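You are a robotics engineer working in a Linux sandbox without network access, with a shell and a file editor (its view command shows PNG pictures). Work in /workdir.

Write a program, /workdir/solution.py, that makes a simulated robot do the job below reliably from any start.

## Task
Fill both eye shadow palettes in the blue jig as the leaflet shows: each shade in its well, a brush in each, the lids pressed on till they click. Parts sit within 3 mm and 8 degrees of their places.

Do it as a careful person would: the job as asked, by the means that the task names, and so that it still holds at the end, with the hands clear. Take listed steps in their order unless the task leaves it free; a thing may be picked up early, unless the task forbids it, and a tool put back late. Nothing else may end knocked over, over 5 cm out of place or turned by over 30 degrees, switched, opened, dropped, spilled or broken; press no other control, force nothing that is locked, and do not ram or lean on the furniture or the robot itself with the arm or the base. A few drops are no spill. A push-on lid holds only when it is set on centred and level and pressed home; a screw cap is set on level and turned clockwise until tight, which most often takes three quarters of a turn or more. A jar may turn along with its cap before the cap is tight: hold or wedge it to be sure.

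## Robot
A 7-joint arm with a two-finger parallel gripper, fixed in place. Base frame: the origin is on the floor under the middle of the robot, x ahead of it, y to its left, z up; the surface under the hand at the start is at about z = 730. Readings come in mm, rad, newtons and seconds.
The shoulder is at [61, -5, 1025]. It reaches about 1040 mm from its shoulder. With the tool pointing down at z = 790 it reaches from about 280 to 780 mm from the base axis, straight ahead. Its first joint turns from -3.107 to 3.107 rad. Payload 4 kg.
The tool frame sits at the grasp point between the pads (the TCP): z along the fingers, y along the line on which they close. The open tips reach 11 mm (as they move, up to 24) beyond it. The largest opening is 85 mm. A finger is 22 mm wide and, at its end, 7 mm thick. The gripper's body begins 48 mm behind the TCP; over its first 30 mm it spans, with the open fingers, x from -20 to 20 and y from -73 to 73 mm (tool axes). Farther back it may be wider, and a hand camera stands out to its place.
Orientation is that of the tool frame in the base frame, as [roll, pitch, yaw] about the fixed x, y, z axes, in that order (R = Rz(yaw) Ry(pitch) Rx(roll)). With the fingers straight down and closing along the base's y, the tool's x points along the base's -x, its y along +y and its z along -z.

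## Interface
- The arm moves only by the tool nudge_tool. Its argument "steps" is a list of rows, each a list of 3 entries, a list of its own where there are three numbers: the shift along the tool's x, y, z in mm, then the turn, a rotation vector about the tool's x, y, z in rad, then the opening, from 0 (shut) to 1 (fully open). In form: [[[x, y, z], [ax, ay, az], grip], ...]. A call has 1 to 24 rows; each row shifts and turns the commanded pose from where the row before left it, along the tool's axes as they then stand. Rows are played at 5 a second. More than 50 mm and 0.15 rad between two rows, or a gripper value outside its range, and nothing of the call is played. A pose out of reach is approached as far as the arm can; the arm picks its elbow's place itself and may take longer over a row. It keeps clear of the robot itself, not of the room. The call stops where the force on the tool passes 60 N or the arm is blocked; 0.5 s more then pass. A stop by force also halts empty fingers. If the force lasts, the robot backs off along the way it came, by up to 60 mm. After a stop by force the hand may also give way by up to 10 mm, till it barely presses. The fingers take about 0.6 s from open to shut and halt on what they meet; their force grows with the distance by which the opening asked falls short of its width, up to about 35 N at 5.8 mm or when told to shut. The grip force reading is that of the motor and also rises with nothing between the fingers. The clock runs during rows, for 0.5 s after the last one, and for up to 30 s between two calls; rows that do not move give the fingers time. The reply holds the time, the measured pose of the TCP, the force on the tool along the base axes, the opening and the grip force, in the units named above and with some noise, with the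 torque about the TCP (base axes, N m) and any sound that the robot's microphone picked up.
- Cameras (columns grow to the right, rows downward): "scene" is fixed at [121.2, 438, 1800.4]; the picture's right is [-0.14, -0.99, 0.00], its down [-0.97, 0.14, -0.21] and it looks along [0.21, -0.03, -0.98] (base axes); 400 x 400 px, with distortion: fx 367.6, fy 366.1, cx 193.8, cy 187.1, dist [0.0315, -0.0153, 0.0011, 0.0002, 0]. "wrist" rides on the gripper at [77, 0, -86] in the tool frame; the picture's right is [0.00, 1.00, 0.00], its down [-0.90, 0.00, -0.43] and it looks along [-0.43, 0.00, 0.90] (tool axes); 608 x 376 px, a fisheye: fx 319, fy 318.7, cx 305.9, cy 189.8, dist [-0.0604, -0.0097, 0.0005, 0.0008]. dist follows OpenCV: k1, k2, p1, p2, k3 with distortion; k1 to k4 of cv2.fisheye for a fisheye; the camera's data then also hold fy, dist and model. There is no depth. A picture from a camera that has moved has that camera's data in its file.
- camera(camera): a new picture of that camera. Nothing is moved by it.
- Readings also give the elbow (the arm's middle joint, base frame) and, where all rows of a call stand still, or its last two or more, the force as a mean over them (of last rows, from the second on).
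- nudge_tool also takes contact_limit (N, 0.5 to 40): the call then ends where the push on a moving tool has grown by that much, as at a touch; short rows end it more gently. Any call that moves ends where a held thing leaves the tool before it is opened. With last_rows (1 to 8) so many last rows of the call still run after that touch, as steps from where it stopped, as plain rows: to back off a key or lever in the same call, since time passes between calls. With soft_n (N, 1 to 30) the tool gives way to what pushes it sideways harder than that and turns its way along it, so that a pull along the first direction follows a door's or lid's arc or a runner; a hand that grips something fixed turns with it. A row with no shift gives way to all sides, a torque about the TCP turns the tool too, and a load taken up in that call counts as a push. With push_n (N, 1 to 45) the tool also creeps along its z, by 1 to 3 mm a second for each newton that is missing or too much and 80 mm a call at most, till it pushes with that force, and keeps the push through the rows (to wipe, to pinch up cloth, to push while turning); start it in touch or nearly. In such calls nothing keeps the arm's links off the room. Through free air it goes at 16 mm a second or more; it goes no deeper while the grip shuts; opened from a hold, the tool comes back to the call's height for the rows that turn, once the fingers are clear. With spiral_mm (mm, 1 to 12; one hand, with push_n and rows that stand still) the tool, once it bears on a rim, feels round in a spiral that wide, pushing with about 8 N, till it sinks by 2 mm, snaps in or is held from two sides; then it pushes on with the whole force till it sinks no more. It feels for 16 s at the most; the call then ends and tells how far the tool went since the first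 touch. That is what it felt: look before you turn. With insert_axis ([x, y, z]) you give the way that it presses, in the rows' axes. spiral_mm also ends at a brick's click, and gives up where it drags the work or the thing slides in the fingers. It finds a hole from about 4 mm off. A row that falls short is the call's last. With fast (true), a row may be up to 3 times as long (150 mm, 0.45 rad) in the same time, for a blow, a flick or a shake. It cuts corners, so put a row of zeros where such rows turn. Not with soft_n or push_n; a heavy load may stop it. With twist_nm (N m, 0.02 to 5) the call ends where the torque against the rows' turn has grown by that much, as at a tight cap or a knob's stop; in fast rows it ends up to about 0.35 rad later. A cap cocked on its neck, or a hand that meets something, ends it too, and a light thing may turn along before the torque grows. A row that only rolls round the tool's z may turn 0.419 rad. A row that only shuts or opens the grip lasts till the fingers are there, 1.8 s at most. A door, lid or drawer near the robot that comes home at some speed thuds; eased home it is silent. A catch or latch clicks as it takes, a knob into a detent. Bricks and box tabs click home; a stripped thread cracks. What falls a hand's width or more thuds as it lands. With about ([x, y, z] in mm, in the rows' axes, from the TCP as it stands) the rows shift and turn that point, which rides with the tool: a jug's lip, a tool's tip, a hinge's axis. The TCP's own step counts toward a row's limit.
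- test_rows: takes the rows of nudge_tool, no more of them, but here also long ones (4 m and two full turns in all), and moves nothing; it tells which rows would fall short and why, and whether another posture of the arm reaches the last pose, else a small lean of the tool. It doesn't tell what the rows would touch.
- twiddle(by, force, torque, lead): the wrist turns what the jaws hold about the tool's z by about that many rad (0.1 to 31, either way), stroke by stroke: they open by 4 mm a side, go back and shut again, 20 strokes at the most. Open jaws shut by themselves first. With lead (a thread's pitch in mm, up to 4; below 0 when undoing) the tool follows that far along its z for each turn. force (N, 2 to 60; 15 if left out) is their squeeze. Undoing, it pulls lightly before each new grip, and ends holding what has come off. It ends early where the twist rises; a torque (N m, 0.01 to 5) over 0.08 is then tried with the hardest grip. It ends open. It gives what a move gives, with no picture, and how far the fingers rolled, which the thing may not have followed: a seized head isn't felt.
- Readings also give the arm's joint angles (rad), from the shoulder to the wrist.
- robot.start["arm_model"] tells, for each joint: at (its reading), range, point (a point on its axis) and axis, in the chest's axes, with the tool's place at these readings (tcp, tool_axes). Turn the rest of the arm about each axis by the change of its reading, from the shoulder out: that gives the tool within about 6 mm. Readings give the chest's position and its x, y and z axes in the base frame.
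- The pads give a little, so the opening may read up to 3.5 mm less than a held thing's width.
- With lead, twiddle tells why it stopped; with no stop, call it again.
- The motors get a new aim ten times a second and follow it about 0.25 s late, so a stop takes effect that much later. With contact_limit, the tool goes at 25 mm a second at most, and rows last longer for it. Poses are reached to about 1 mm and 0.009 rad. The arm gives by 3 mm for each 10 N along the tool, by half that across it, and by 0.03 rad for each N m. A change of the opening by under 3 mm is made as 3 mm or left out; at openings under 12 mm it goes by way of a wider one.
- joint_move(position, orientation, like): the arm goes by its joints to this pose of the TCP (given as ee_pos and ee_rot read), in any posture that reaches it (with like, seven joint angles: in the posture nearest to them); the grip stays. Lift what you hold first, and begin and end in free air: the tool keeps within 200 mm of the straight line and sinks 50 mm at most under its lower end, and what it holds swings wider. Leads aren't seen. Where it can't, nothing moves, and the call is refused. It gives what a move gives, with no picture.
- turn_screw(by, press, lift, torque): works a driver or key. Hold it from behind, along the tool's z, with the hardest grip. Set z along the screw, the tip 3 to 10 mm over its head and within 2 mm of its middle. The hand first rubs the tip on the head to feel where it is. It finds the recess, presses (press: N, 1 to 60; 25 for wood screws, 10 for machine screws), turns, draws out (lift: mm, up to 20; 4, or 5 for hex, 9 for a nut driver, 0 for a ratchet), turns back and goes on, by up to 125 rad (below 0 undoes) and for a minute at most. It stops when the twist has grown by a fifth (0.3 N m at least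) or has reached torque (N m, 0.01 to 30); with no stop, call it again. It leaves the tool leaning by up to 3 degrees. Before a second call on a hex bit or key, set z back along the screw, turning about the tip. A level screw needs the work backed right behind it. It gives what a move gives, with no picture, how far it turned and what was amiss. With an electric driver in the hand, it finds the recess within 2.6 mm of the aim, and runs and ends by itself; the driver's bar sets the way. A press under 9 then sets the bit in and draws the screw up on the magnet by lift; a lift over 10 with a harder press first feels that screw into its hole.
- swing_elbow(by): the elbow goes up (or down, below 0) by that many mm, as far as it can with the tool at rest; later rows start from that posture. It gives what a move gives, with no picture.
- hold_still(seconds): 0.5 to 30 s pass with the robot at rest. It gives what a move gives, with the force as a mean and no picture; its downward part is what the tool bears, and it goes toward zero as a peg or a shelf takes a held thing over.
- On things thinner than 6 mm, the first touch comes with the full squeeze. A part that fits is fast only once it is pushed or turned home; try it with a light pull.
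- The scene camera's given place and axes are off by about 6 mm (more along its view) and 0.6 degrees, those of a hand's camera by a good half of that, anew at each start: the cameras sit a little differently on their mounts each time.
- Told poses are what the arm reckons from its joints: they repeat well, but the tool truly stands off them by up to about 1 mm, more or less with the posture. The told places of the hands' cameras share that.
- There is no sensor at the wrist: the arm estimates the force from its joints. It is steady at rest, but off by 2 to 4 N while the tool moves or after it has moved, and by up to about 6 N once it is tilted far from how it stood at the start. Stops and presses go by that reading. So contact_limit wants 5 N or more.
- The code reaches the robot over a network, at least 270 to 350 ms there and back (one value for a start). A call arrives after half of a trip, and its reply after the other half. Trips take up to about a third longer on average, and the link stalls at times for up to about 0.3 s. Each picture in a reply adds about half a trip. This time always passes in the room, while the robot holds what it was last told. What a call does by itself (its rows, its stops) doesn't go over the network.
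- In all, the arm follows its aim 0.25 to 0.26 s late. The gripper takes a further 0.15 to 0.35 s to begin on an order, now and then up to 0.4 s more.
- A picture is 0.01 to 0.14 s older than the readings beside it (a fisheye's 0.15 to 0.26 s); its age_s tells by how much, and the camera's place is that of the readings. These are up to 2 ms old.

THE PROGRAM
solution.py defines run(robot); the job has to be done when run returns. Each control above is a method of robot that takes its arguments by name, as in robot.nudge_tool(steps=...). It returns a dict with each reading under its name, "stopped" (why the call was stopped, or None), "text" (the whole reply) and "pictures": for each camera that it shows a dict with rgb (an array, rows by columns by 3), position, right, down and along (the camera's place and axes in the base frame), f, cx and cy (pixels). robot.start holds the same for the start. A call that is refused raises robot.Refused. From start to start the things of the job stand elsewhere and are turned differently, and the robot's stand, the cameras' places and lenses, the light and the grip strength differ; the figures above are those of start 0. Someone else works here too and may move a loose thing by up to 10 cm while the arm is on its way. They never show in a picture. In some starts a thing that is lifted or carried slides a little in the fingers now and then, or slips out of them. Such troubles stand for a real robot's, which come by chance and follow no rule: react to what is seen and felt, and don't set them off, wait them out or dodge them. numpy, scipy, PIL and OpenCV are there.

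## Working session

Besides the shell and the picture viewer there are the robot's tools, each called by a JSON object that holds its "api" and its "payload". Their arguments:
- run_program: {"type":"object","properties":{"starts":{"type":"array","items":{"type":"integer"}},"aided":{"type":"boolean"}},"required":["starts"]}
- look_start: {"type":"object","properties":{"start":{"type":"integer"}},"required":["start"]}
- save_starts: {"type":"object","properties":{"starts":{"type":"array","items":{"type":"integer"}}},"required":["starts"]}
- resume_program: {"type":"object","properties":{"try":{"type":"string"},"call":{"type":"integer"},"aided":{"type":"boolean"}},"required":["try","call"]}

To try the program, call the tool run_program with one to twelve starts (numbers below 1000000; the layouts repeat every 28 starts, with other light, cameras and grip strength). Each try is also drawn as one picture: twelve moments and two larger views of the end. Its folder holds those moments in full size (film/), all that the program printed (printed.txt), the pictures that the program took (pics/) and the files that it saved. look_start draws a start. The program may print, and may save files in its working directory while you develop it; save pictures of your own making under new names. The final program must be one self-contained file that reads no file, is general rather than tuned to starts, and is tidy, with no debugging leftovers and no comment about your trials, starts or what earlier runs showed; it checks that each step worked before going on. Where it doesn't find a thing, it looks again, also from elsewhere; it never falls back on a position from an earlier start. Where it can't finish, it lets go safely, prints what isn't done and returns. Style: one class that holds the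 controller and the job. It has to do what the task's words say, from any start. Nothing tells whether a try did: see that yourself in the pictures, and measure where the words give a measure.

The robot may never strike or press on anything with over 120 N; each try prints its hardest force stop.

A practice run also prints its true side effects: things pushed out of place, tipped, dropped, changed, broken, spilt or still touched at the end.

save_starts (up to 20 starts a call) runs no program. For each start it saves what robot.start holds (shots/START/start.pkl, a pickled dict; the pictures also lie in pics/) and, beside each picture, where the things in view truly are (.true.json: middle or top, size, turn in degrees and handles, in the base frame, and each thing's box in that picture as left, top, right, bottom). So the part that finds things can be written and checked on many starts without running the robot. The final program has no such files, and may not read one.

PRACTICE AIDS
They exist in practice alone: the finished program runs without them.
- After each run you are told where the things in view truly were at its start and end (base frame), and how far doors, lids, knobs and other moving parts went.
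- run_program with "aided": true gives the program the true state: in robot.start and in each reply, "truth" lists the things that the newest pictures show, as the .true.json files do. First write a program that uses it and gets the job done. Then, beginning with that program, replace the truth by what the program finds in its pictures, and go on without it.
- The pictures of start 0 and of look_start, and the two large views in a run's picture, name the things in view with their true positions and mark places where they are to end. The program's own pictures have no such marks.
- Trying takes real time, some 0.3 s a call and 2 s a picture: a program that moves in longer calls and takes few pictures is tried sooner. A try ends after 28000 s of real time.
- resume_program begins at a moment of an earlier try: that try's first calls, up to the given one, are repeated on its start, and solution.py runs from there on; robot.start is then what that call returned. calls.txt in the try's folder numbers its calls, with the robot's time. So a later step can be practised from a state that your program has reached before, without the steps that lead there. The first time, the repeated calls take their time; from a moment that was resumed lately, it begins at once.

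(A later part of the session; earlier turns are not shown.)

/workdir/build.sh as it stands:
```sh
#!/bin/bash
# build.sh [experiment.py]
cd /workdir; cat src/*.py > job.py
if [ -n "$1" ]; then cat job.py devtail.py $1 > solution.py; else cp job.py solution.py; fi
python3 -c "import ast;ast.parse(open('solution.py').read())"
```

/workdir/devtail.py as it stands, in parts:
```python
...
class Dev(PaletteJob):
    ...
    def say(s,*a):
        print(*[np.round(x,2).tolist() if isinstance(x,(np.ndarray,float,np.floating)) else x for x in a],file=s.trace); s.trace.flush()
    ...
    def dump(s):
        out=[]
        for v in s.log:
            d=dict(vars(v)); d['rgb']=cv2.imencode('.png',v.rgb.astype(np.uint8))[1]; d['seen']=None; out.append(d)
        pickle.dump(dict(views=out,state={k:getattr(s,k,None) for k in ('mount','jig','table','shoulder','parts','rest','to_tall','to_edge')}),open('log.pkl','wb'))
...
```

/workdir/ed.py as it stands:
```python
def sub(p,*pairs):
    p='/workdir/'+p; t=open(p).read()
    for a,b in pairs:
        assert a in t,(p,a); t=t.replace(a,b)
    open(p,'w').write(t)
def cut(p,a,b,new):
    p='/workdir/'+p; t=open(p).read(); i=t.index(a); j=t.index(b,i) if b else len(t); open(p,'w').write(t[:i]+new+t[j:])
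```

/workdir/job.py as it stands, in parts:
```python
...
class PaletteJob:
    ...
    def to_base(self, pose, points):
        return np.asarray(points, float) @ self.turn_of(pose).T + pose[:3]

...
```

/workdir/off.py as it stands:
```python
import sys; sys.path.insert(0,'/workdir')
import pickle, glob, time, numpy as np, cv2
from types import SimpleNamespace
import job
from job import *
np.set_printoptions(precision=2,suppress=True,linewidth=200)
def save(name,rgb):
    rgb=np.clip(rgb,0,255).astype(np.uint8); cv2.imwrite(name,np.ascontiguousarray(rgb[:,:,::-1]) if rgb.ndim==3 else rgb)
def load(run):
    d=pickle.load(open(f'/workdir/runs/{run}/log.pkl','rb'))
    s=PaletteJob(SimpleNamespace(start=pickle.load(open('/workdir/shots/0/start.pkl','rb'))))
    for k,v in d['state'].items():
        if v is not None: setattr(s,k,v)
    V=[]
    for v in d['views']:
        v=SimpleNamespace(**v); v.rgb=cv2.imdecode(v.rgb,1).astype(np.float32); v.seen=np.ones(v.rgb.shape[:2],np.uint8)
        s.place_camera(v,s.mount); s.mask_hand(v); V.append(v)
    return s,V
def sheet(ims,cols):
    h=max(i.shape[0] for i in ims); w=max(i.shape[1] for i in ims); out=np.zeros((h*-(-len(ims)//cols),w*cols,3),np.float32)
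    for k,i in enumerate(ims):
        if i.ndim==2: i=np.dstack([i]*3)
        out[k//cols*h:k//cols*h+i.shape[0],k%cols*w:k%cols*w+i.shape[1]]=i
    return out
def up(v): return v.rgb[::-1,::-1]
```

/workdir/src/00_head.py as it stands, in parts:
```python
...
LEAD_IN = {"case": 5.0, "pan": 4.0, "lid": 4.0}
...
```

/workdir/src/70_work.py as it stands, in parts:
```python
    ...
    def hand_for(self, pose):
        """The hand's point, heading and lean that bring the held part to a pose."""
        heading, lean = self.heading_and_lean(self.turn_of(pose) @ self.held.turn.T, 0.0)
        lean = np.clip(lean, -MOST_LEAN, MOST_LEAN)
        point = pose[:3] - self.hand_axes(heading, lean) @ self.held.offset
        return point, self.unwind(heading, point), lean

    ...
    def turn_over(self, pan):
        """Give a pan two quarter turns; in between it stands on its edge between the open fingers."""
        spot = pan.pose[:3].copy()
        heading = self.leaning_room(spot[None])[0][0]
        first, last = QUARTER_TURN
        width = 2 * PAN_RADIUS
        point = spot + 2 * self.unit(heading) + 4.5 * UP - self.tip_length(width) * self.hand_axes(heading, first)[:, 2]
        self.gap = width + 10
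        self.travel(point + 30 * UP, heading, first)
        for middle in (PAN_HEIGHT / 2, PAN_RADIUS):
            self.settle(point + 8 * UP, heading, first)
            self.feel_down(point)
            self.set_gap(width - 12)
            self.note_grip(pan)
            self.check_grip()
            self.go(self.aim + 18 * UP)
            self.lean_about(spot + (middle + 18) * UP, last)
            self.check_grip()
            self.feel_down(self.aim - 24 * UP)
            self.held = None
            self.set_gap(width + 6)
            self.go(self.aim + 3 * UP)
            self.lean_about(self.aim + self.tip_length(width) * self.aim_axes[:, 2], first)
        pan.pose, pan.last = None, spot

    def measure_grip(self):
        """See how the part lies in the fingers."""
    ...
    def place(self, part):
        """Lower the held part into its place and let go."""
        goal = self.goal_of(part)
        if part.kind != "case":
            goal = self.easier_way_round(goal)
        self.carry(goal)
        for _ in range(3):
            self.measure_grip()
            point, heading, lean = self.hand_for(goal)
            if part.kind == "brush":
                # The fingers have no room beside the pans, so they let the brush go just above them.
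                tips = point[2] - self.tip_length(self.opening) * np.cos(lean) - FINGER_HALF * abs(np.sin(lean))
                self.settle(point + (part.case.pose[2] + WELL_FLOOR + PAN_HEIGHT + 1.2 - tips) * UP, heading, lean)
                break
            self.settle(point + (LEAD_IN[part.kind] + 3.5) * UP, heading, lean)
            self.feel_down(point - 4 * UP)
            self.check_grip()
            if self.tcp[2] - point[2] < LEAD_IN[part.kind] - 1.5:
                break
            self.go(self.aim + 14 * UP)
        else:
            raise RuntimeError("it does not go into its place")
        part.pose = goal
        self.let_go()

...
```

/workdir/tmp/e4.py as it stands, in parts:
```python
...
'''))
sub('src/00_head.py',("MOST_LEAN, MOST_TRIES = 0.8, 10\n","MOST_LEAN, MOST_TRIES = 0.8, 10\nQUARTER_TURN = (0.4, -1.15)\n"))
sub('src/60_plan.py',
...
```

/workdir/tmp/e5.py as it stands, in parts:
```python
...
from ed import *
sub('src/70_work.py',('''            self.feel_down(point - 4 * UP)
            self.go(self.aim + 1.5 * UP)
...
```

```bash
cd /workdir && cat > tmp/e13.py <<'E'
import sys; sys.path.insert(0,'/workdir')
from ed import *
sub('src/70_work.py',('''        for _ in range(3):
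            self.measure_grip()
            point, heading, lean = self.hand_for(goal)
''','''        for x, y in FEELING_ROUND:
            self.measure_grip()
            point, heading, lean = self.hand_for(np.r_[self.to_base(goal, [x, y, 0]), goal[3:]])
'''))
sub('src/00_head.py',("QUARTER_TURN","FEELING_ROUND = ((0, 0), (0.6, 0.6), (-0.6, -0.6), (0.6, -0.6), (-0.6, 0.6))\nQUARTER_TURN"))
E
python3 tmp/e13.py && cat > exp7.py <<'E'
class Miss(Dev):
    """lids are first set down off centre"""
    def check_filling(s,c): return True
    def place(s,p):
        global FEELING_ROUND, LEAD_IN
        if p.kind!='lid' or not s.offs[p.name]: return super().place(p)
        keep=FEELING_ROUND; FEELING_ROUND=(s.offs[p.name].pop(0),); s.say('NOTE off',FEELING_ROUND); LEAD_IN['lid']=9
        try: super().place(p)
        finally: FEELING_ROUND=keep; LEAD_IN['lid']=4
def run(robot):
    s=Miss(robot); k=int(robot.start['ee_pos'][0]*10)%2
    s.offs={'lid of the black case':[[(1.6,0)],[(0,-1.6)]][k],'lid of the white case':[[(0,2.2)],[(4,1)]][k]}
    for p in s.parts: p.done=p.kind in('pan','brush')
    try: s.run()
    finally: s.dump()
E
./build.sh exp7.py; python3 -c "
import pickle
for k in range(8): print(k,int(pickle.load(open(f'shots/{k}/start.pkl','rb'))['ee_pos'][0]*10)%2,end='; ')"
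```

```text
0 1; 1 0; 2 1; 3 1; 4 0; 5 1; 6 0; 7 0; 
```

{"api": "run_program", "payload": {"starts": [0,1], "aided": true}}

```text
start 0: the program ran to its end; ended at 308 s after 161 calls; force stops 0; side effects: none; picture: runs/020_start0/film.png
truly, at the start (base frame, mm): white palette case middle [121.0, 548.0, 735.0], turned -42.0 degrees; cream eye shadow middle [493.0, 300.0, 734.0], turned 163.0 degrees; gold eye shadow middle [533.0, 546.0, 734.0], turned -15.0 degrees; orange eye shadow middle [436.0, 285.0, 734.0], turned 40.0 degrees; pink eye shadow middle [431.0, 219.0, 734.0], turned 176.0 degrees; red eye shadow middle [552.0, 94.0, 734.0], turned 138.0 degrees; brown eye shadow middle [555.0, 188.0, 734.0], turned 127.0 degrees; double-ended brush middle [291.0, 330.0, 743.0], turned -50.0 degrees; black palette case middle [174.0, 624.0, 735.0], turned -44.0 degrees; grey eye shadow middle [555.0, 335.0, 734.0], turned -44.0 degrees; green eye shadow middle [781.0, 329.0, 734.0], turned 177.0 degrees; teal eye shadow middle [585.0, 482.0, 734.0], turned -103.0 degrees; blue eye shadow middle [628.0, 352.0, 734.0], turned -74.0 degrees; purple eye shadow middle [404.0, 647.0, 734.0], turned 103.0 degrees; black eye shadow middle [474.0, 613.0, 734.0], turned -159.0 degrees; double-ended brush middle [322.0, 355.0, 743.0], turned -50.0 degrees
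truly, at the end (base frame, mm): white palette case middle [378.0, 442.0, 741.0], turned -45.0 degrees; cream eye shadow middle [493.0, 300.0, 734.0], turned 163.0 degrees; gold eye shadow middle [533.0, 546.0, 734.0], turned -15.0 degrees; orange eye shadow middle [436.0, 285.0, 734.0], turned 40.0 degrees; pink eye shadow middle [431.0, 219.0, 734.0], turned 176.0 degrees; red eye shadow middle [552.0, 94.0, 734.0], turned 138.0 degrees; brown eye shadow middle [555.0, 188.0, 734.0], turned 127.0 degrees; double-ended brush middle [291.0, 330.0, 743.0], turned -50.0 degrees; black palette case middle [442.0, 506.0, 741.0], turned -45.0 degrees; grey eye shadow middle [555.0, 335.0, 734.0], turned -44.0 degrees; green eye shadow middle [781.0, 329.0, 734.0], turned 177.0 degrees; teal eye shadow middle [585.0, 482.0, 734.0], turned -103.0 degrees; blue eye shadow middle [628.0, 352.0, 734.0], turned -74.0 degrees; purple eye shadow middle [404.0, 647.0, 734.0], turned 103.0 degrees; black eye shadow middle [474.0, 613.0, 734.0], turned -159.0 degrees; double-ended brush middle [322.0, 355.0, 743.0], turned -50.0 degrees
Both palettes are filled and shut.

start 1: the program ran to its end; ended at 250 s after 132 calls; force stops 0; side effects: none; picture: runs/020_start1/film.png
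truly, at the start (base frame, mm): white palette case middle [147.0, 417.0, 735.0], turned -36.0 degrees; cream eye shadow middle [472.0, 126.0, 734.0], turned 177.0 degrees; gold eye shadow middle [569.0, 39.0, 734.0], turned -91.0 degrees; orange eye shadow middle [626.0, 1.0, 734.0], turned 170.0 degrees; pink eye shadow middle [598.0, 430.0, 734.0], turned -130.0 degrees; red eye shadow middle [523.0, 196.0, 734.0], turned 11.0 degrees; brown eye shadow middle [554.0, 282.0, 734.0], turned -33.0 degrees; double-ended brush middle [272.0, 281.0, 743.0], turned -53.0 degrees; black palette case middle [192.0, 517.0, 735.0], turned -54.0 degrees; grey eye shadow middle [641.0, 346.0, 734.0], turned -60.0 degrees; green eye shadow middle [687.0, 185.0, 734.0], turned 143.0 degrees; teal eye shadow middle [699.0, 393.0, 734.0], turned -80.0 degrees; blue eye shadow middle [589.0, 96.0, 734.0], turned 159.0 degrees; purple eye shadow middle [409.0, 229.0, 734.0], turned 35.0 degrees; black eye shadow middle [397.0, 170.0, 734.0], turned 144.0 degrees; double-ended brush middle [304.0, 305.0, 743.0], turned -53.0 degrees
truly, at the end (base frame, mm): white palette case middle [379.0, 371.0, 741.0], turned -45.0 degrees; cream eye shadow middle [472.0, 126.0, 734.0], turned 177.0 degrees; gold eye shadow middle [569.0, 39.0, 734.0], turned -91.0 degrees; orange eye shadow middle [626.0, 1.0, 734.0], turned 170.0 degrees; pink eye shadow middle [598.0, 430.0, 734.0], turned -130.0 degrees; red eye shadow middle [523.0, 196.0, 734.0], turned 11.0 degrees; brown eye shadow middle [554.0, 282.0, 734.0], turned -33.0 degrees; double-ended brush middle [272.0, 281.0, 743.0], turned -53.0 degrees; black palette case middle [442.0, 436.0, 741.0], turned -45.0 degrees; grey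 eye shadow middle [641.0, 346.0, 734.0], turned -60.0 degrees; green eye shadow middle [687.0, 185.0, 734.0], turned 143.0 degrees; teal eye shadow middle [699.0, 393.0, 734.0], turned -80.0 degrees; blue eye shadow middle [589.0, 96.0, 734.0], turned 159.0 degrees; purple eye shadow middle [409.0, 229.0, 734.0], turned 35.0 degrees; black eye shadow middle [397.0, 170.0, 734.0], turned 144.0 degrees; double-ended brush middle [304.0, 305.0, 743.0], turned -53.0 degrees
Both palettes are filled and shut.
```

```bash
cd /workdir && ./st.py -a runs/020_start0 2>/dev/null || true; ./st.py -a 020_start0 020_start1 | cut -c1-260; cat runs/020_start*/printed.txt
```

```text
== runs/020_start0
== 020_start0
 !SURVEY missing []
blackC       m13(0.3,-0.2,-0.2 t-0,0 s0.84) T3.9 b14(-0.4,0.2,0.0 t0,0 s0.75)
whiteC       m16(0.4,-0.1,-0.1 t-0,-0 s0.77) T3.9 b17(-0.2,-0.0,0.0 t0,0 s0.81)
lid blackC   l-0.64 !off ((0,-1.6),) m19(0.2,-0.5,-0.3 t-0,-0 s0.98) T6.5 b20(1.3,-0.1,0.0 t0,0 s1.00) T6.9 !click True
lid whiteC   !off ((4,1),) m22(0.1,-0.1,-0.3 t0,-1 s0.98) T7.7 b23(0.6,-0.6,0.0 t0,0 s0.92) T8.0 !click False l0.00R T7.3
lid whiteC   m25(0.1,-0.2,0.0 t0,-1 s0.99) T5.2 b26(0.4,0.4,0.0 t0,0 s0.98) T6.9 !click True
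== 020_start1
 !SURVEY missing []
blackC       m13(-0.1,-0.5,-0.2 t-0,-0 s0.86) T3.9 b14(-0.0,0.0,0.0 t0,0 s0.78)
whiteC       m16(-0.4,-0.1,-0.6 t0,-0 s0.83) T3.4 b17(0.5,-0.2,0.0 t0,0 s0.79)
lid blackC   !off ((1.6,0),) m19(-0.2,-0.4,0.1 t0,1 s1.00) T7.1 b20(-0.9,0.3,0.0 t0,0 s0.99) T6.7 !click True
lid whiteC   l-0.08 !off ((0,2.2),) m22(-0.5,-0.6,-0.3 t0,1 s1.00) T4.8 b23(-0.9,-1.1,0.0 t0,0 s0.99) T6.7 !click True
Both palettes are filled and shut.
Both palettes are filled and shut.
```

```bash
cd /workdir && ls runs/016_start39 runs/016_start39/film; python3 - <<'E'
import sys; sys.path.insert(0,'/workdir')
from off import *
s,V=load('016_start39')
print(len(V),[ (v.index,v.tag[:12]) for v in V[-10:]])
save('tmp/a.png',sheet([V[69].rgb,V[71].rgb,V[9].rgb,V[10].rgb],2))
E
```

```text
runs/016_start39:
calls.txt
film
film.png
log.pkl
pics
printed.txt
solution.py
trace.txt

runs/016_start39/film:
00_0s.png
01_24s.png
02_57s.png
03_97s.png
04_121s.png
05_150s.png
06_211s.png
07_268s.png
08_331s.png
09_409s.png
10_564s.png
11_645s.png
72 [(62, 'approach<pic'), (63, 'measure_grip'), (64, 'measure_grip'), (65, 'measure_grip'), (66, 'bring<bring<'), (67, 'look_from<ch'), (68, 'look_from<ch'), (69, 'approach<pic'), (70, 'measure_grip'), (71, 'bring<bring<')]
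```

View /workdir/tmp/a.png

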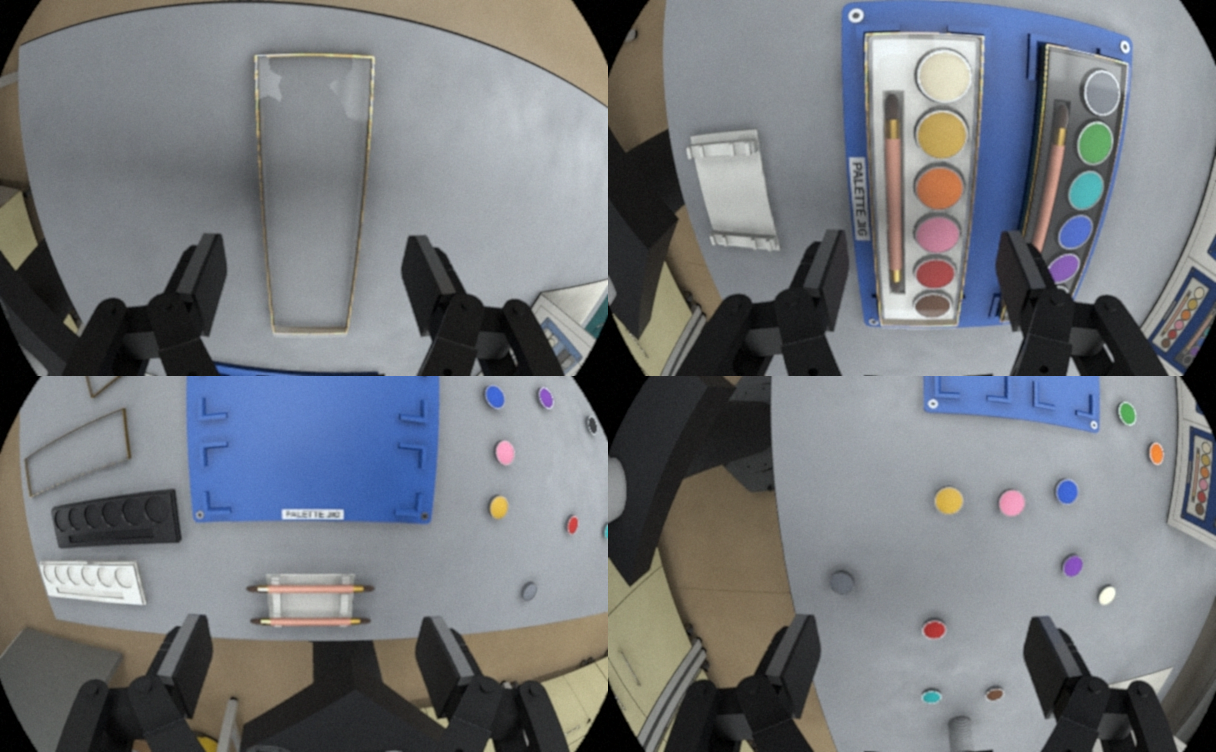

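View /workdir/runs/016_start39/film.png

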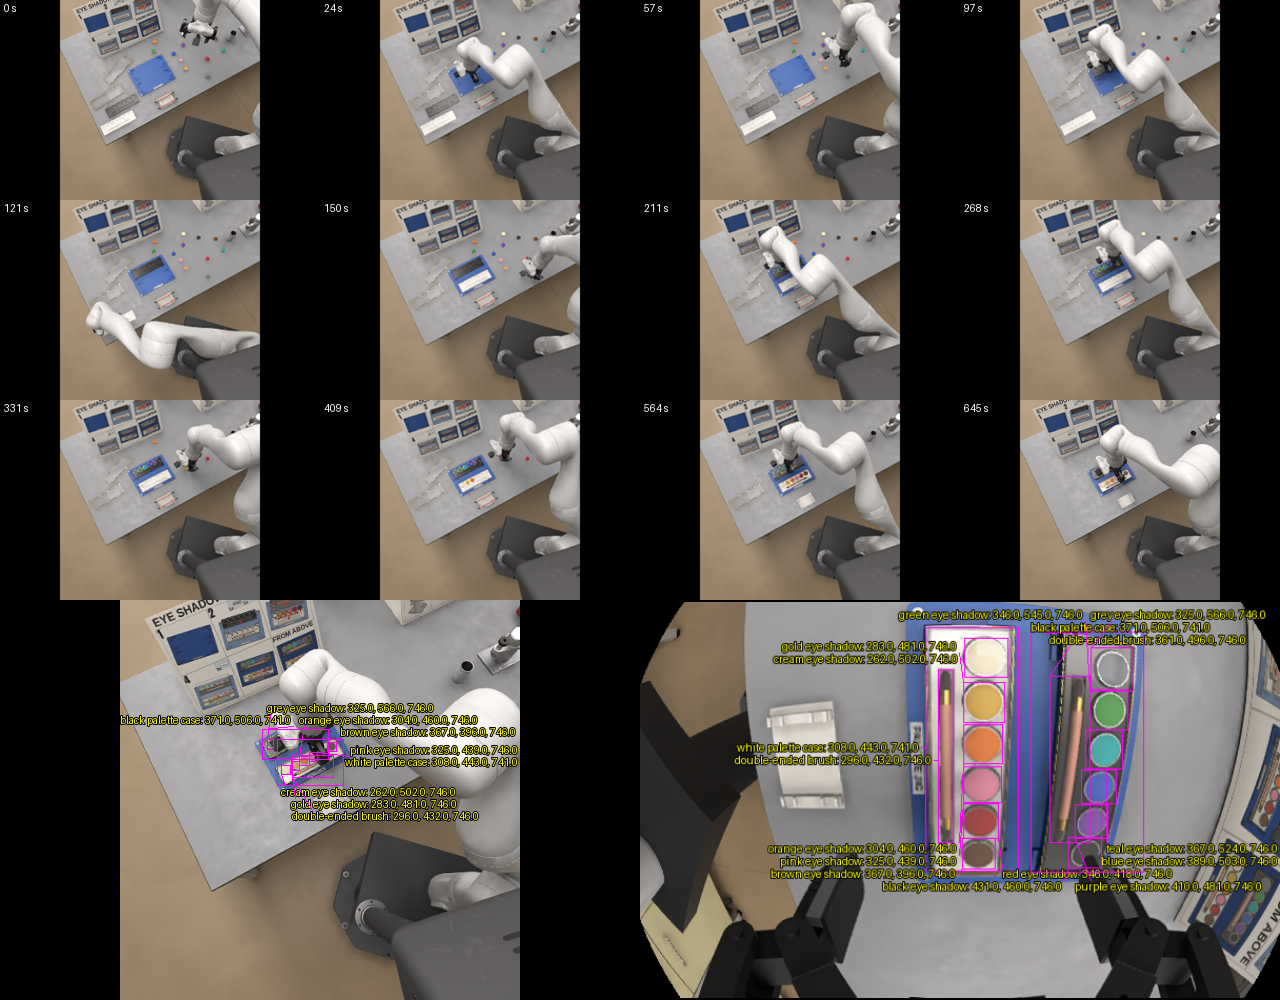

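```bash
cd /workdir && cat build.sh && wc -l src/* && cat src/00_head.py src/10_geometry.py src/20_arm.py
```

```text
#!/bin/bash
# build.sh [experiment.py]
cd /workdir; cat src/*.py > job.py
if [ -n "$1" ]; then cat job.py devtail.py $1 > solution.py; else cp job.py solution.py; fi
python3 -c "import ast;ast.parse(open('solution.py').read())"
   93 src/00_head.py
   53 src/10_geometry.py
   95 src/20_arm.py
  240 src/30_camera.py
   68 src/40_jig.py
  277 src/50_parts.py
  123 src/60_plan.py
  303 src/70_work.py
 1252 total
"""Fill two eye shadow palettes in the blue jig and press their lids on.

Lengths are in mm and angles in rad, in the base frame. A thing's pose is [x, y, z, roll, pitch, yaw]
of the middle of its underside, with its own x along its length. The hand's heading is the way that
its camera looks; the fingers close across it.
"""
from types import SimpleNamespace

import cv2
import numpy as np
from scipy import ndimage
from scipy.optimize import linear_sum_assignment
from scipy.spatial.transform import Rotation

UP = np.array([0.0, 0.0, 1.0])
HALF_TURN = np.array([0.0, 0.0, 0.0, 0.0, 0.0, np.pi])

# The robot.
FULL_GAP = 85.0
CAMERA_AT = np.array([77.0, 0.0, -86.0])
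WRIST_BACK = 310.0
ARM_SPAN = 712.0
TABLE_GUESS = 730.0
FINGER_HALF, FINGER_THICK = 11.0, 8.0
HAND_BALLS = np.array([(0, 0, 15, 20), (0, 45, -45, 25), (0, -45, -45, 25), (0, 0, -120, 42), (0, 0, -220, 50),
                       (80, 0, -100, 35)], float)

# The jig; its x runs to the right and its y away from the label.
JIG_HALF = (115.0, 87.0)
JIG_THICK = 6.0
SCREW_AT = (108.0, 80.0)
SCREW_RADIUS = 3.8
NEST_Y = 45.0
BRACKET_X, BRACKET_HALF, BRACKET_HEIGHT = 88.0, (14.0, 34.0), 12.0

# A case; the wells lie toward its +y and the brush slot toward its -y.
CASE_HALF = (96.0, 28.0)
LEDGE, DECK, DECK_INSET = 6.0, 10.0, 2.6
WELL_PITCH, WELL_Y, WELL_RADIUS, WELL_FLOOR = 30.0, 9.3, 14.4, 6.0
SLOT_HALF, SLOT_Y, SLOT_FLOOR = (67.0, 5.6), -15.1, 6.5

# The other parts.
PAN_RADIUS, PAN_HEIGHT, POWDER_RADIUS = 13.0, 8.0, 12.0
BRUSH_HALF, HANDLE_END, FERRULE_END, BRUSH_REST = (64.5, 3.8), 41.6, 51.5, 9.2
LID_HEIGHT, SKIRT_HEIGHT = 11.0, 8.3

# How the parts are handled: heights of their undersides, and how far each sinks into its place.
CARRY_HEIGHT = {"case": 34.0, "pan": 28.0, "brush": 30.0, "lid": 34.0}
LEAD_IN = {"case": 5.0, "pan": 4.0, "lid": 4.0}
MOST_LEAN, MOST_TRIES = 0.8, 10
FEELING_ROUND = ((0, 0), (0.6, 0.6), (-0.6, -0.6), (0.6, -0.6), (-0.6, 0.6))
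QUARTER_TURN = (0.4, -1.15)

# What the leaflet shows: each case's nest and its shades from left to right.
LEAFLET = {
    "black": (NEST_Y, ("grey", "green", "teal", "blue", "purple", "black")),
    "white": (-NEST_Y, ("cream", "gold", "orange", "pink", "red", "brown")),
}

# Red, green and blue as multiples of the table's.
SHADES = {
    "grey": (0.79, 0.81, 0.84), "green": (0.51, 1.0, 0.5), "teal": (0.36, 1.1, 1.09),
    "blue": (0.39, 0.61, 1.2), "purple": (0.83, 0.5, 1.09), "black": (0.39, 0.38, 0.38),
    "cream": (1.6, 1.56, 1.36), "gold": (1.41, 1.14, 0.5), "orange": (1.53, 0.85, 0.35),
    "pink": (1.6, 1.0, 1.16), "red": (1.22, 0.38, 0.35), "brown": (0.7, 0.49, 0.36),
}
HANDLE_COLOUR = (1.3, 0.95, 0.82)

# Weights of red, green and blue that bring a kind of edge out.
BLUE = np.array([-1.0, 0.0, 1.0])
LIGHT = np.array([0.45, 0.9, 0.15])
GOLD = np.array([0.7, 0.3, -1.0])
SALMON = np.array([1.4, -0.8, -0.6])


class PaletteJob:
    """Drives the arm, reads the pictures and does the job."""

    def __init__(self, robot):
        self.robot = robot
        self.clicked = False
        self.note(robot.start)
        self.aim = self.tcp.copy()
        self.aim_axes = self.axes.copy()
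        self.gap = min(self.opening, FULL_GAP)
        self.shoulder = np.add(robot.start["chest position"], robot.start["arm_model"]["point"][1])
        self.shoulder[:2] = robot.start["arm_model"]["point"][0][:2]
        self.heading = self.lean = 0.0
        self.table = TABLE_GUESS
        self.mount = np.zeros(6)
        self.jig = self.rest = self.to_tall = self.to_edge = self.held = None
        self.parts = self.list_parts()

    # ------------------------------------------------------------------ geometry

    @staticmethod
    def unit(angle):
        return np.array([np.cos(angle), np.sin(angle), 0.0 * angle])

    @staticmethod
    def wrap(angle, period=2 * np.pi):
        return (angle + period / 2) % period - period / 2

    @staticmethod
    def turn_of(pose):
        return Rotation.from_euler("xyz", pose[3:6]).as_matrix()

    def to_base(self, pose, points):
        return np.asarray(points, float) @ self.turn_of(pose).T + pose[:3]

    def to_local(self, pose, points):
        return (np.asarray(points, float) - pose[:3]) @ self.turn_of(pose)

    @staticmethod
    def hand_axes(heading, lean):
        """The tool's axes; with lean above 0 the fingers point forward along the heading."""
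        return Rotation.from_euler("ZY", np.stack([heading, np.pi - lean], -1)).as_matrix()

    def heading_and_lean(self, axes, near):
        heading = near + self.wrap(np.arctan2(-axes[0, 1], axes[1, 1]) - near)
        return heading, np.arcsin(axes[:, 2] @ self.unit(heading))

    @staticmethod
    def tip_length(gap):
        """How far the finger tips reach beyond the TCP; they swing on links 57 mm long."""
        return np.sqrt(57.15 ** 2 - (gap / 2 - 5.3) ** 2) - 33.2

    def bearing(self, point):
        return np.arctan2(point[..., 1] - self.shoulder[1], point[..., 0] - self.shoulder[0])

    def unwind(self, heading, point):
        """The value of a heading that lies within the last joint's range at this point."""
        middle = self.bearing(point) - np.pi
        return middle + self.wrap(heading - middle)

    def stretch(self, point, heading, lean):
        """The distance from the shoulder to the wrist for this pose of the hand."""
        return np.linalg.norm(point - WRIST_BACK * self.hand_axes(heading, lean)[..., 2] - self.shoulder, axis=-1)

    def within_reach(self, point, heading, lean=0.0):
        """The point, drawn toward the robot as far as the arm needs."""
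        point = np.array(point, float)
        while self.stretch(point, heading, lean) > ARM_SPAN and np.hypot(*point[:2]) > 300:
            point -= 5 * self.unit(self.bearing(point))
        return point

    # ------------------------------------------------------------------ the arm

    def note(self, reply):
        self.reply = reply
        self.tcp = np.array(reply["ee_pos"], float)
        self.axes = Rotation.from_euler("xyz", reply["ee_rot"]).as_matrix()
        self.opening = reply["opening"]
        self.clicked |= any("heard" in line and ("snap" in line or "click" in line)
                            for line in reply.get("text", "").splitlines())

    def move(self, point, heading=None, lean=None, step=45.0, rest=0, **limits):
        """Go straight to a pose. Returns why the arm stopped short, or None."""
        heading = self.heading if heading is None else heading
        lean = self.lean if lean is None else lean
        start = np.r_[self.aim, self.heading, self.lean]
        way = np.r_[point, heading, lean] - start
        count = int(np.ceil(max(1, np.linalg.norm(way[:3]) / step, np.linalg.norm(way[3:]) / 0.13)))
        poses = [start + way * min(i / count, 1) for i in range(1, count + rest + 1)]
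        for first in range(0, len(poses), 24):
            rows = []
            for pose in poses[first:first + 24]:
                axes = self.hand_axes(*pose[3:])
                turn = Rotation.from_matrix(self.aim_axes.T @ axes).as_rotvec()
                rows.append([((pose[:3] - self.aim) @ self.aim_axes).tolist(), turn.tolist(), self.gap / FULL_GAP])
                self.aim, self.aim_axes, (self.heading, self.lean) = pose[:3], axes, pose[3:]
            self.note(self.robot.nudge_tool(steps=rows, **limits))
            if self.reply["stopped"] or np.linalg.norm(self.tcp - self.aim) > 8:
                self.adopt_pose(turned=bool(np.abs(way[3:]).max() > 0.02))
                return self.reply["stopped"] or "the arm fell short"
        return None

    def adopt_pose(self, turned):
        """After a stop the next rows begin where the tool stands."""
        self.aim = self.tcp.copy()
        if turned:
            self.aim_axes = self.axes.copy()
            self.heading, self.lean = self.heading_and_lean(self.axes, self.heading)

    def go(self, point, heading=None, lean=None, rest=0):
        """A move through free air, which has to arrive."""
        why = self.move(point, heading, lean, rest=rest)
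        if why:
            raise RuntimeError(f"a move was stopped ({why})")

    def take_posture(self, bearing):
        """Bring the arm by its joints into its plain posture: elbow up, hand high and pointing down."""
        point = self.shoulder + 450 * self.unit(bearing)
        heading = bearing - 0.6
        turn = Rotation.from_matrix(self.hand_axes(heading, 0.0)).as_euler("xyz")
        try:
            self.robot.joint_move(position=point.tolist(), orientation=turn.tolist(),
                                  like=[float(bearing), 0.3, 0.0, 1.55, 0.0, 1.28, np.pi - 0.6])
        except self.robot.Refused:
            heading = self.bearing(self.tcp) + self.reply["joint angles"][6] - np.pi
        self.heading = heading
        self.come_to_rest()
        self.adopt_pose(turned=True)

    def come_to_rest(self):
        self.note(self.robot.hold_still(seconds=0.5))

    def trim(self, gain):
        """Shift the pose that the arm is taken to aim at toward the one it reads, so the next move makes up for it."""
        self.aim = self.aim + gain * (self.tcp - self.aim)
        turn = Rotation.from_matrix(self.aim_axes.T @ self.axes).as_rotvec()
        self.aim_axes = self.aim_axes @ Rotation.from_rotvec(gain * turn).as_matrix()

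    def settle(self, point, heading, lean):
        """Go to a pose; make up for what the arm misses by till it reads the pose closely."""
        for _ in range(3):
            self.go(point, heading, lean, rest=3)
            turn = Rotation.from_matrix(self.aim_axes.T @ self.axes).magnitude()
            if np.linalg.norm((point - self.tcp)[:2]) < 0.35 and turn < 0.004:
                return
            self.trim(0.8)

    def rise_to(self, height):
        """Go straight up till the TCP is at least this far above the table."""
        if self.aim[2] < self.table + height - 1:
            self.go(np.r_[self.aim[:2], self.table + height])

    def lean_about(self, pivot, lean):
        """Lean the hand over, turning it about a point."""
        offset = (pivot - self.aim) @ self.aim_axes
        for angle in np.linspace(self.lean, lean, 5)[1:]:
            self.go(pivot - self.hand_axes(self.heading, angle) @ offset, lean=angle)

    def set_gap(self, gap):
        self.gap = float(np.clip(gap, 0, FULL_GAP))
        self.move(self.aim)

    def feel_down(self, point, limit=6.0, step=0.8):
        """Sink slowly toward a point till something is felt; tells whether it was."""
        return self.move(point, step=step, contact_limit=limit) is not None
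```

```bash
cd /workdir && cat src/30_camera.py src/40_jig.py
```

```text
    # ------------------------------------------------------------------ pictures

    def look(self):
        """A picture of the wrist camera, placed by the tool's pose."""
        self.come_to_rest()
        view = self.view_of(self.robot.camera(camera="wrist")["pictures"]["wrist"])
        view.tcp, view.tool, view.opening = self.tcp, self.axes, self.opening
        self.place_camera(view, self.mount)
        self.mask_hand(view)
        return view

    @staticmethod
    def view_of(picture):
        rgb = np.asarray(picture["rgb"], np.float32)
        axes = np.array([picture["right"], picture["down"], picture["along"]], float)
        return SimpleNamespace(
            rgb=rgb, seen=np.ones(rgb.shape[:2], np.uint8), origin=np.array(picture["position"], float),
            axes=axes, told_axes=axes, fisheye=picture.get("model") == "fisheye",
            focal=np.array([picture["f"], picture.get("fy", picture["f"])]),
            centre=np.array([picture["cx"], picture["cy"]]), dist=np.r_[picture.get("dist", []), np.zeros(5)])

    @staticmethod
    def place_camera(view, mount):
        """Apply the camera's shift (tool axes) and turn (its own axes) on its mount."""
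        view.origin = view.tcp + view.tool @ (CAMERA_AT + mount[:3])
        view.axes = Rotation.from_rotvec(mount[3:]).as_matrix() @ view.told_axes

    def mask_hand(self, view):
        """Mark the gripper and the dark corners of the picture as not seen."""
        half, tip = view.opening / 2, self.tip_length(view.opening)
        pad = 11.5, [(half, tip), (half + 7, tip), (half + 16, tip - 32), (half, tip - 38)]
        links = 20, [(half, tip - 40), (half + 32, tip - 46), (72, -64), (half / 2, -64)]
        body = 24, [(0, -50), (45, -50), (45, -64), (0, -64)]
        for side in (-1, 1):
            for width, shape in (pad, links, body):
                corners = np.array([(x, side * y, z) for x in (-width, width) for y, z in shape])
                pixels = self.project(view, view.tcp + corners @ view.tool.T)
                cv2.fillConvexPoly(view.seen, cv2.convexHull(pixels.round().astype(np.int32)), 0)
        rows, columns = np.indices(view.seen.shape)
        view.seen[np.hypot(columns - view.centre[0], rows - view.centre[1]) > 0.96 * view.focal[0]] = 0
        view.seen = cv2.erode(view.seen, np.ones((3, 3), np.uint8), borderValue=0)

    @staticmethod
    def project(view, points):
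        x, y, z = np.moveaxis((points - view.origin) @ view.axes.T, -1, 0)
        k = view.dist
        if view.fisheye:
            off = np.hypot(x, y) + 1e-9
            angle = np.minimum(np.arctan2(off, z), 1.5)
            scale = angle * np.polyval([k[3], k[2], k[1], k[0], 1], angle ** 2) / off
            flat = x * scale, y * scale
        else:
            x, y = np.clip([x / z, y / z], -1.2, 1.2)
            r2 = x * x + y * y
            scale = np.polyval([k[4], k[1], k[0], 1], r2)
            flat = (x * scale + 2 * k[2] * x * y + k[3] * (r2 + 2 * x * x),
                    y * scale + 2 * k[3] * x * y + k[2] * (r2 + 2 * y * y))
        return np.stack(flat, -1) * view.focal + view.centre

    @staticmethod
    def sample(view, pixels):
        """The colours at a grid of pixels, and which of them are seen."""
        pixels = pixels.astype(np.float32)
        return (cv2.remap(view.rgb, pixels, None, cv2.INTER_CUBIC),
                cv2.remap(view.seen, pixels, None, cv2.INTER_NEAREST) > 0)

    def grid(self, pose, half, cell):
        """Points on a level sheet round a pose: columns run along its x, rows along its y."""
        x, y = np.meshgrid(*[np.arange(-(h // cell), h // cell + 1) * cell for h in half])
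        return self.to_base(pose, np.stack([x, y, 0 * x], -1))

    def from_above(self, view, points):
        return self.sample(view, self.project(view, points))

    def best_places(self, inside, outside, points, half, rim=0.0, count=1):
        """Where a shape matches two maps best, over all turns: a list of (score, pose).

        The shape is a box, its rim alone, or a disc if its halves are equal. It is to cover the map inside and
        to be surrounded by the map outside; a full match scores 1.
        """
        along = points[0, 1] - points[0, 0]
        cell, base_yaw = np.linalg.norm(along), np.arctan2(along[1], along[0])
        disc = half[0] == half[1]
        span = np.arange(-((np.hypot(*half) + 14) // cell), (np.hypot(*half) + 14) // cell + 1) * cell
        x, y = np.meshgrid(span, span)
        best, turns = np.full(inside.shape, -np.inf, np.float32), np.zeros(inside.shape)
        for turn in np.linspace(0, np.pi, 1 if disc else 72, endpoint=False):
            out = np.hypot(x, y) - half[0] if disc else np.maximum(
                np.abs(x * np.cos(turn) + y * np.sin(turn)) - half[0],
                np.abs(y * np.cos(turn) - x * np.sin(turn)) - half[1])
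            zones = (np.abs(out) < rim, np.abs(np.abs(out) - rim - 7) < 3) if rim else (out < 0, np.abs(out - 7) < 4)
            score = -1 + sum(cv2.filter2D(chart.astype(np.float32), -1, zone / zone.sum(),
                                          borderType=cv2.BORDER_CONSTANT)
                             for chart, zone in zip((inside, outside), zones))
            turns[score > best] = turn
            best = np.maximum(best, score)
        found = []
        for _ in range(count):
            at = np.unravel_index(best.argmax(), best.shape)
            pose = np.r_[points[at], 0, 0, base_yaw + turns[at]]
            found.append((float(best[at]), pose))
            best[(np.abs(self.to_local(pose, points)[..., :2]) < np.add(half, 8)).all(-1)] = -np.inf
        return found

    @staticmethod
    def split(tone):
        """A tone's brightness, and how far it is from grey."""
        light = tone.mean(-1)
        return light, np.linalg.norm(tone - light[..., None], axis=-1)

    def tones(self, view, points):
        """The log of a view's colours at a grid, as multiples of the bare table's nearby; and what is seen."""
        rgb, seen = self.from_above(view, points)
        tone = np.log(np.maximum(rgb, 0) + 4)
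        light, hue = self.split(tone)
        pale = seen & (hue < 0.14) & (light > 4.0)
        if pale.sum() < 50:
            return tone, np.zeros_like(seen)
        tone -= np.median(tone[pale], 0)
        cell = np.linalg.norm(points[0, 1] - points[0, 0])
        for blur, tolerance in ((60, 0.3), (25, 0.15)):
            light, hue = self.split(tone)
            bare = (seen & (np.abs(light) < tolerance) & (hue < 0.06))[..., None].astype(np.float32)
            sums = cv2.GaussianBlur(np.dstack([tone * bare, bare]), (0, 0), blur / cell)
            tone -= sums[..., :3] / (sums[..., 3:] + 0.03)
        return tone, seen

    def chart(self, views, centre, half, cell):
        """The views, merged into one map of tones from above; odd marks what none of them takes for table."""
        points = self.grid(np.r_[centre[:2], centre[2] + 8, 0, 0, self.jig[5]], half, cell)
        tones, seen = (np.array(part) for part in zip(*[self.tones(view, points) for view in views]))
        weights = seen * np.array([(1e5 / np.sum((points - view.origin) ** 2, -1)) ** 3 for view in views])
        tone = (tones * weights[..., None]).sum(0) / (weights.sum(0)[..., None] + 1e-9)
        marks = ndimage.gaussian_filter(np.minimum(np.abs(tones).max(-1), 0.25) * seen, (0, 4 / cell, 4 / cell))
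        odd = ((marks > 0.07) & seen).sum(0) > 0.75 * seen.sum(0)
        return SimpleNamespace(points=points, tone=tone, seen=seen.any(0), odd=odd)

    def likeness(self, tone, colour, light_spread=0.2, hue_spread=0.13, shadow=0.0):
        """How much tones look like a colour, which may lie in a shadow that deep; from 0 to 1."""
        light, hue = self.split(tone - np.log(colour))
        light = light - np.clip(light, -shadow, 0)
        return np.exp(-0.5 * ((light / light_spread) ** 2 + (hue / hue_spread) ** 2))

    # ------------------------------------------------------------------ fitting outlines

    @staticmethod
    def circle(x, y, z, radius, count):
        """Edge points and their directions; the inside is on the left, seen from above."""
        angles = np.linspace(0, 2 * np.pi, count, endpoint=False)
        out = np.stack([np.cos(angles), np.sin(angles), 0 * angles], -1)
        return np.array([x, y, z]) + radius * out, np.cross(UP, out)

    def box_outline(self, half, profile, eye, margin, spacing=3.0):
        """The silhouette of a box's four walls from the eye. profile lists corners as (outward, height)."""
        profile = np.asarray(profile, float)
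        points, directions = [], []
        for side in range(4):
            out, along = self.unit(side * np.pi / 2), self.unit((side + 1) * np.pi / 2)
            reach, length = half[side % 2] + profile[:, 0], half[1 - side % 2] - margin
            slant = (reach - eye @ out) / (eye[2] - profile[:, 1])
            pick = slant.argmax()
            steps = np.linspace(-length, length, int(2 * length / spacing) + 1)[:, None]
            points.append(reach[pick] * out + profile[pick, 1] * UP + steps * along)
            directions.append(np.ones_like(steps) * along)
        return np.vstack(points), np.vstack(directions)

    def find_edges(self, view, pose, outline, reach):
        """Search across an outline for the steepest fall of its tint; with no tint, for the first change of colour.

        Returns the model points that are in view, the edge's pixels and normals, and which are clear.
        """
        parts = outline(self.to_local(pose, view.origin))
        points, directions = (np.vstack([part[i] for part in parts]) for i in (0, 1))
        tints = np.vstack([np.tile(part[2], (len(part[0]), 1)) for part in parts])
        pixels = self.project(view, self.to_base(pose, points))
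        along = self.project(view, self.to_base(pose, points + 0.1 * directions)) - pixels
        along /= np.linalg.norm(along, axis=1, keepdims=True)
        normals = np.stack([-along[:, 1], along[:, 0]], -1)
        offsets = np.arange(-reach - 1, reach + 1.01, 0.25)
        lines = pixels[:, None] + offsets[:, None] * normals[:, None]
        colours, seen = zip(*[self.sample(view, lines + shift * along[:, None]) for shift in (-1, 0, 1)])
        colours = np.mean(colours, 0)
        if tints.any():
            level = np.einsum("ntc,nc->nt", colours, tints)
        else:
            change = np.linalg.norm(colours - colours[:, :4].mean(1, keepdims=True), axis=-1)
            level = -60 * np.tanh(np.maximum.accumulate(change, 1) / 60)
        fall = -4 * ndimage.gaussian_filter1d(level, 2.0, axis=1, order=1, mode="nearest")
        rank = fall * np.exp(-0.5 * (offsets / reach) ** 2) * seen[1]
        peak = rank[:, 2:-2].argmax(1) + 2
        index = np.arange(len(peak))
        for _ in range(3):
            peak = np.clip(peak + np.sign(fall[index, peak + 1] - fall[index, peak - 1]).astype(int)
                           * (np.maximum(fall[index, peak + 1], fall[index, peak - 1]) > fall[index, peak]),
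                           1, len(offsets) - 2)
        before, top, after = (fall[index, peak + i] for i in (-1, 0, 1))
        fine = 0.125 * np.clip((before - after) / np.minimum(before - 2 * top + after, -1e-6), -1, 1)
        clear = (top > 4) & (top >= np.maximum(before, after)) & seen[1][index, peak]
        visible = seen[1][:, np.abs(offsets) <= 2].all(1)
        edges = pixels + (offsets[peak] + fine)[:, None] * normals
        return points[visible], edges[visible], normals[visible], clear[visible]

    def fit(self, views, outline, pose, slack, reaches, mount_slack=None):
        """Move a pose till its outline lies on the edges in the views.

        slack tells how far each entry may be off, reaches how far (px) each round searches. With mount_slack
        the camera's mount is fitted too, and always by how much blur swells the outline. Returns the pose and
        the share of the outline that was matched.
        """
        prior = np.r_[pose, self.mount, 0.0]
        spread = np.r_[slack, np.zeros(6) if mount_slack is None else mount_slack, 0.4]
        free = np.flatnonzero(spread)
        state, share = prior.copy(), 0.0

        def misses(trial):
            if mount_slack is not None:
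                for view in views:
                    self.place_camera(view, trial[6:12])
            return trial[12] + np.concatenate([
                ((self.project(view, self.to_base(trial, points)) - edges) * normals).sum(1)
                for view, (points, edges, normals, _) in zip(views, found)])

        for reach in reaches:
            found = [self.find_edges(view, state, outline, reach) for view in views]
            clear = np.concatenate([part[3] for part in found])
            if clear.sum() < 12:
                return np.array(pose, float), 0.0
            miss = misses(state)
            slopes = np.stack([(misses(state + 1e-3 * spread * np.eye(13)[i]) - miss) / 1e-3 for i in free], 1)
            for scale in (reach, reach / 2, reach / 4, reach / 6, reach / 6):
                weights = clear / (1 + (miss / max(scale, 0.6)) ** 2) ** 2
                drift = (state - prior)[free] / spread[free]
                step = np.linalg.solve(slopes.T @ (weights[:, None] * slopes) + np.eye(len(free)),
                                       -slopes.T @ (weights * miss) - drift)
                state[free] += step * spread[free]
                state[12] = np.clip(state[12], -1.2, 1.2)
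                miss = misses(state)
            share = float(np.mean(clear & (np.abs(miss) < 1.0)))
        self.mount = state[6:12]
        return state[:6], share
    # ------------------------------------------------------------------ the jig

    def jig_outline(self, eye):
        plate = self.box_outline(JIG_HALF, [(0, 0), (0, JIG_THICK)], eye, margin=10, spacing=8) + (BLUE,)
        screws = [self.circle(x * SCREW_AT[0], y * SCREW_AT[1], JIG_THICK + 0.2, SCREW_RADIUS, 16) + (-BLUE,)
                  for x in (-1, 1) for y in (-1, 1)]
        return [plate] + screws

    def spot_jig(self, view):
        """The best guess at the jig in one picture, and how well it matches."""
        points = self.grid(np.r_[view.origin[:2], self.table + JIG_THICK, 0, 0, 0], (800, 800), 5)
        rgb, seen = self.from_above(view, points)
        blue = seen & (rgb @ BLUE > 0.2 * (rgb[..., 0] + rgb[..., 2] + 20))
        score, pose = self.best_places(blue, ~blue, points, JIG_HALF)[0]
        pose[2] = self.table
        return score, pose

    def face_jig(self, view, pose):
        """Turn the jig's pose so that its white label is in front."""
        strip = np.stack(np.meshgrid(np.linspace(-25, 25, 11), np.linspace(-85, -73, 7), JIG_THICK), -1)[:, :, 0]
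        poses = [pose, pose + HALF_TURN]
        blues = [np.mean(self.from_above(view, self.to_base(option, strip))[0] @ BLUE) for option in poses]
        return poses[int(np.argmin(blues))]

    def find_jig(self):
        """Take a hint from the fixed camera, then look for the jig with the wrist camera."""
        score, hint = self.spot_jig(self.view_of(self.robot.start["pictures"]["scene"]))
        first = self.bearing(hint if score > 0.2 else self.tcp)
        self.take_posture(first)
        for bearing in first + np.array([0, 0.5, -0.5, 1.0, -1.0]):
            point = self.shoulder + 470 * self.unit(bearing)
            point[2] = self.table + 250
            self.go(point, bearing - 0.4)
            view = self.look()
            score, pose = self.spot_jig(view)
            if score > 0.65:
                pose, share = self.fit([view], self.jig_outline, pose, [10, 10, 5, 0, 0, 0.1], (10, 5, 3))
                if share > 0.5:
                    pose[2] = self.table
                    self.jig = self.face_jig(view, pose)
                    return
        raise RuntimeError("the blue jig was not found")

    def look_from(self, x, y, height, turn):
        """A picture with the camera over a point of the jig's frame, turned from looking along its x."""
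        spot = self.to_base(self.jig, [x, y, height])
        heading = self.unwind(self.jig[5] + turn, spot)
        self.travel(self.within_reach(spot + CAMERA_AT[0] * self.unit(heading), heading), heading, 0.0)
        return self.look()

    def calibrate(self):
        """Feel the jig's height; fit its place and the camera's mount to views from several sides."""
        views = [self.look_from(-110, 0, 170, 0), self.look_from(-105, 0, 100, 0)]
        self.go(self.to_base(self.jig, [0, 0, JIG_THICK + 12 + self.tip_length(self.opening)]))
        if not self.feel_down(self.aim - 24 * UP):
            raise RuntimeError("the jig was not felt under the fingers")
        self.come_to_rest()
        self.table = self.tcp[2] - self.tip_length(self.opening) - JIG_THICK
        self.jig[2] = self.table
        self.go(self.aim + 60 * UP)
        views += [self.look_from(-60, 60, 150, -np.pi / 4), self.look_from(0, 85, 130, -np.pi / 2),
                  self.look_from(105, 0, 100, np.pi), self.look_from(110, 0, 170, np.pi)]
        self.jig, share = self.fit(views, self.jig_outline, self.jig, [10, 10, 0, 0, 0, 0.1], (14, 8, 4, 2, 2),
                                   mount_slack=[5, 5, 8, 0.008, 0.008, 0.008])
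        if share < 0.6:
            raise RuntimeError("the wrist camera could not be calibrated on the jig")
        return views
```

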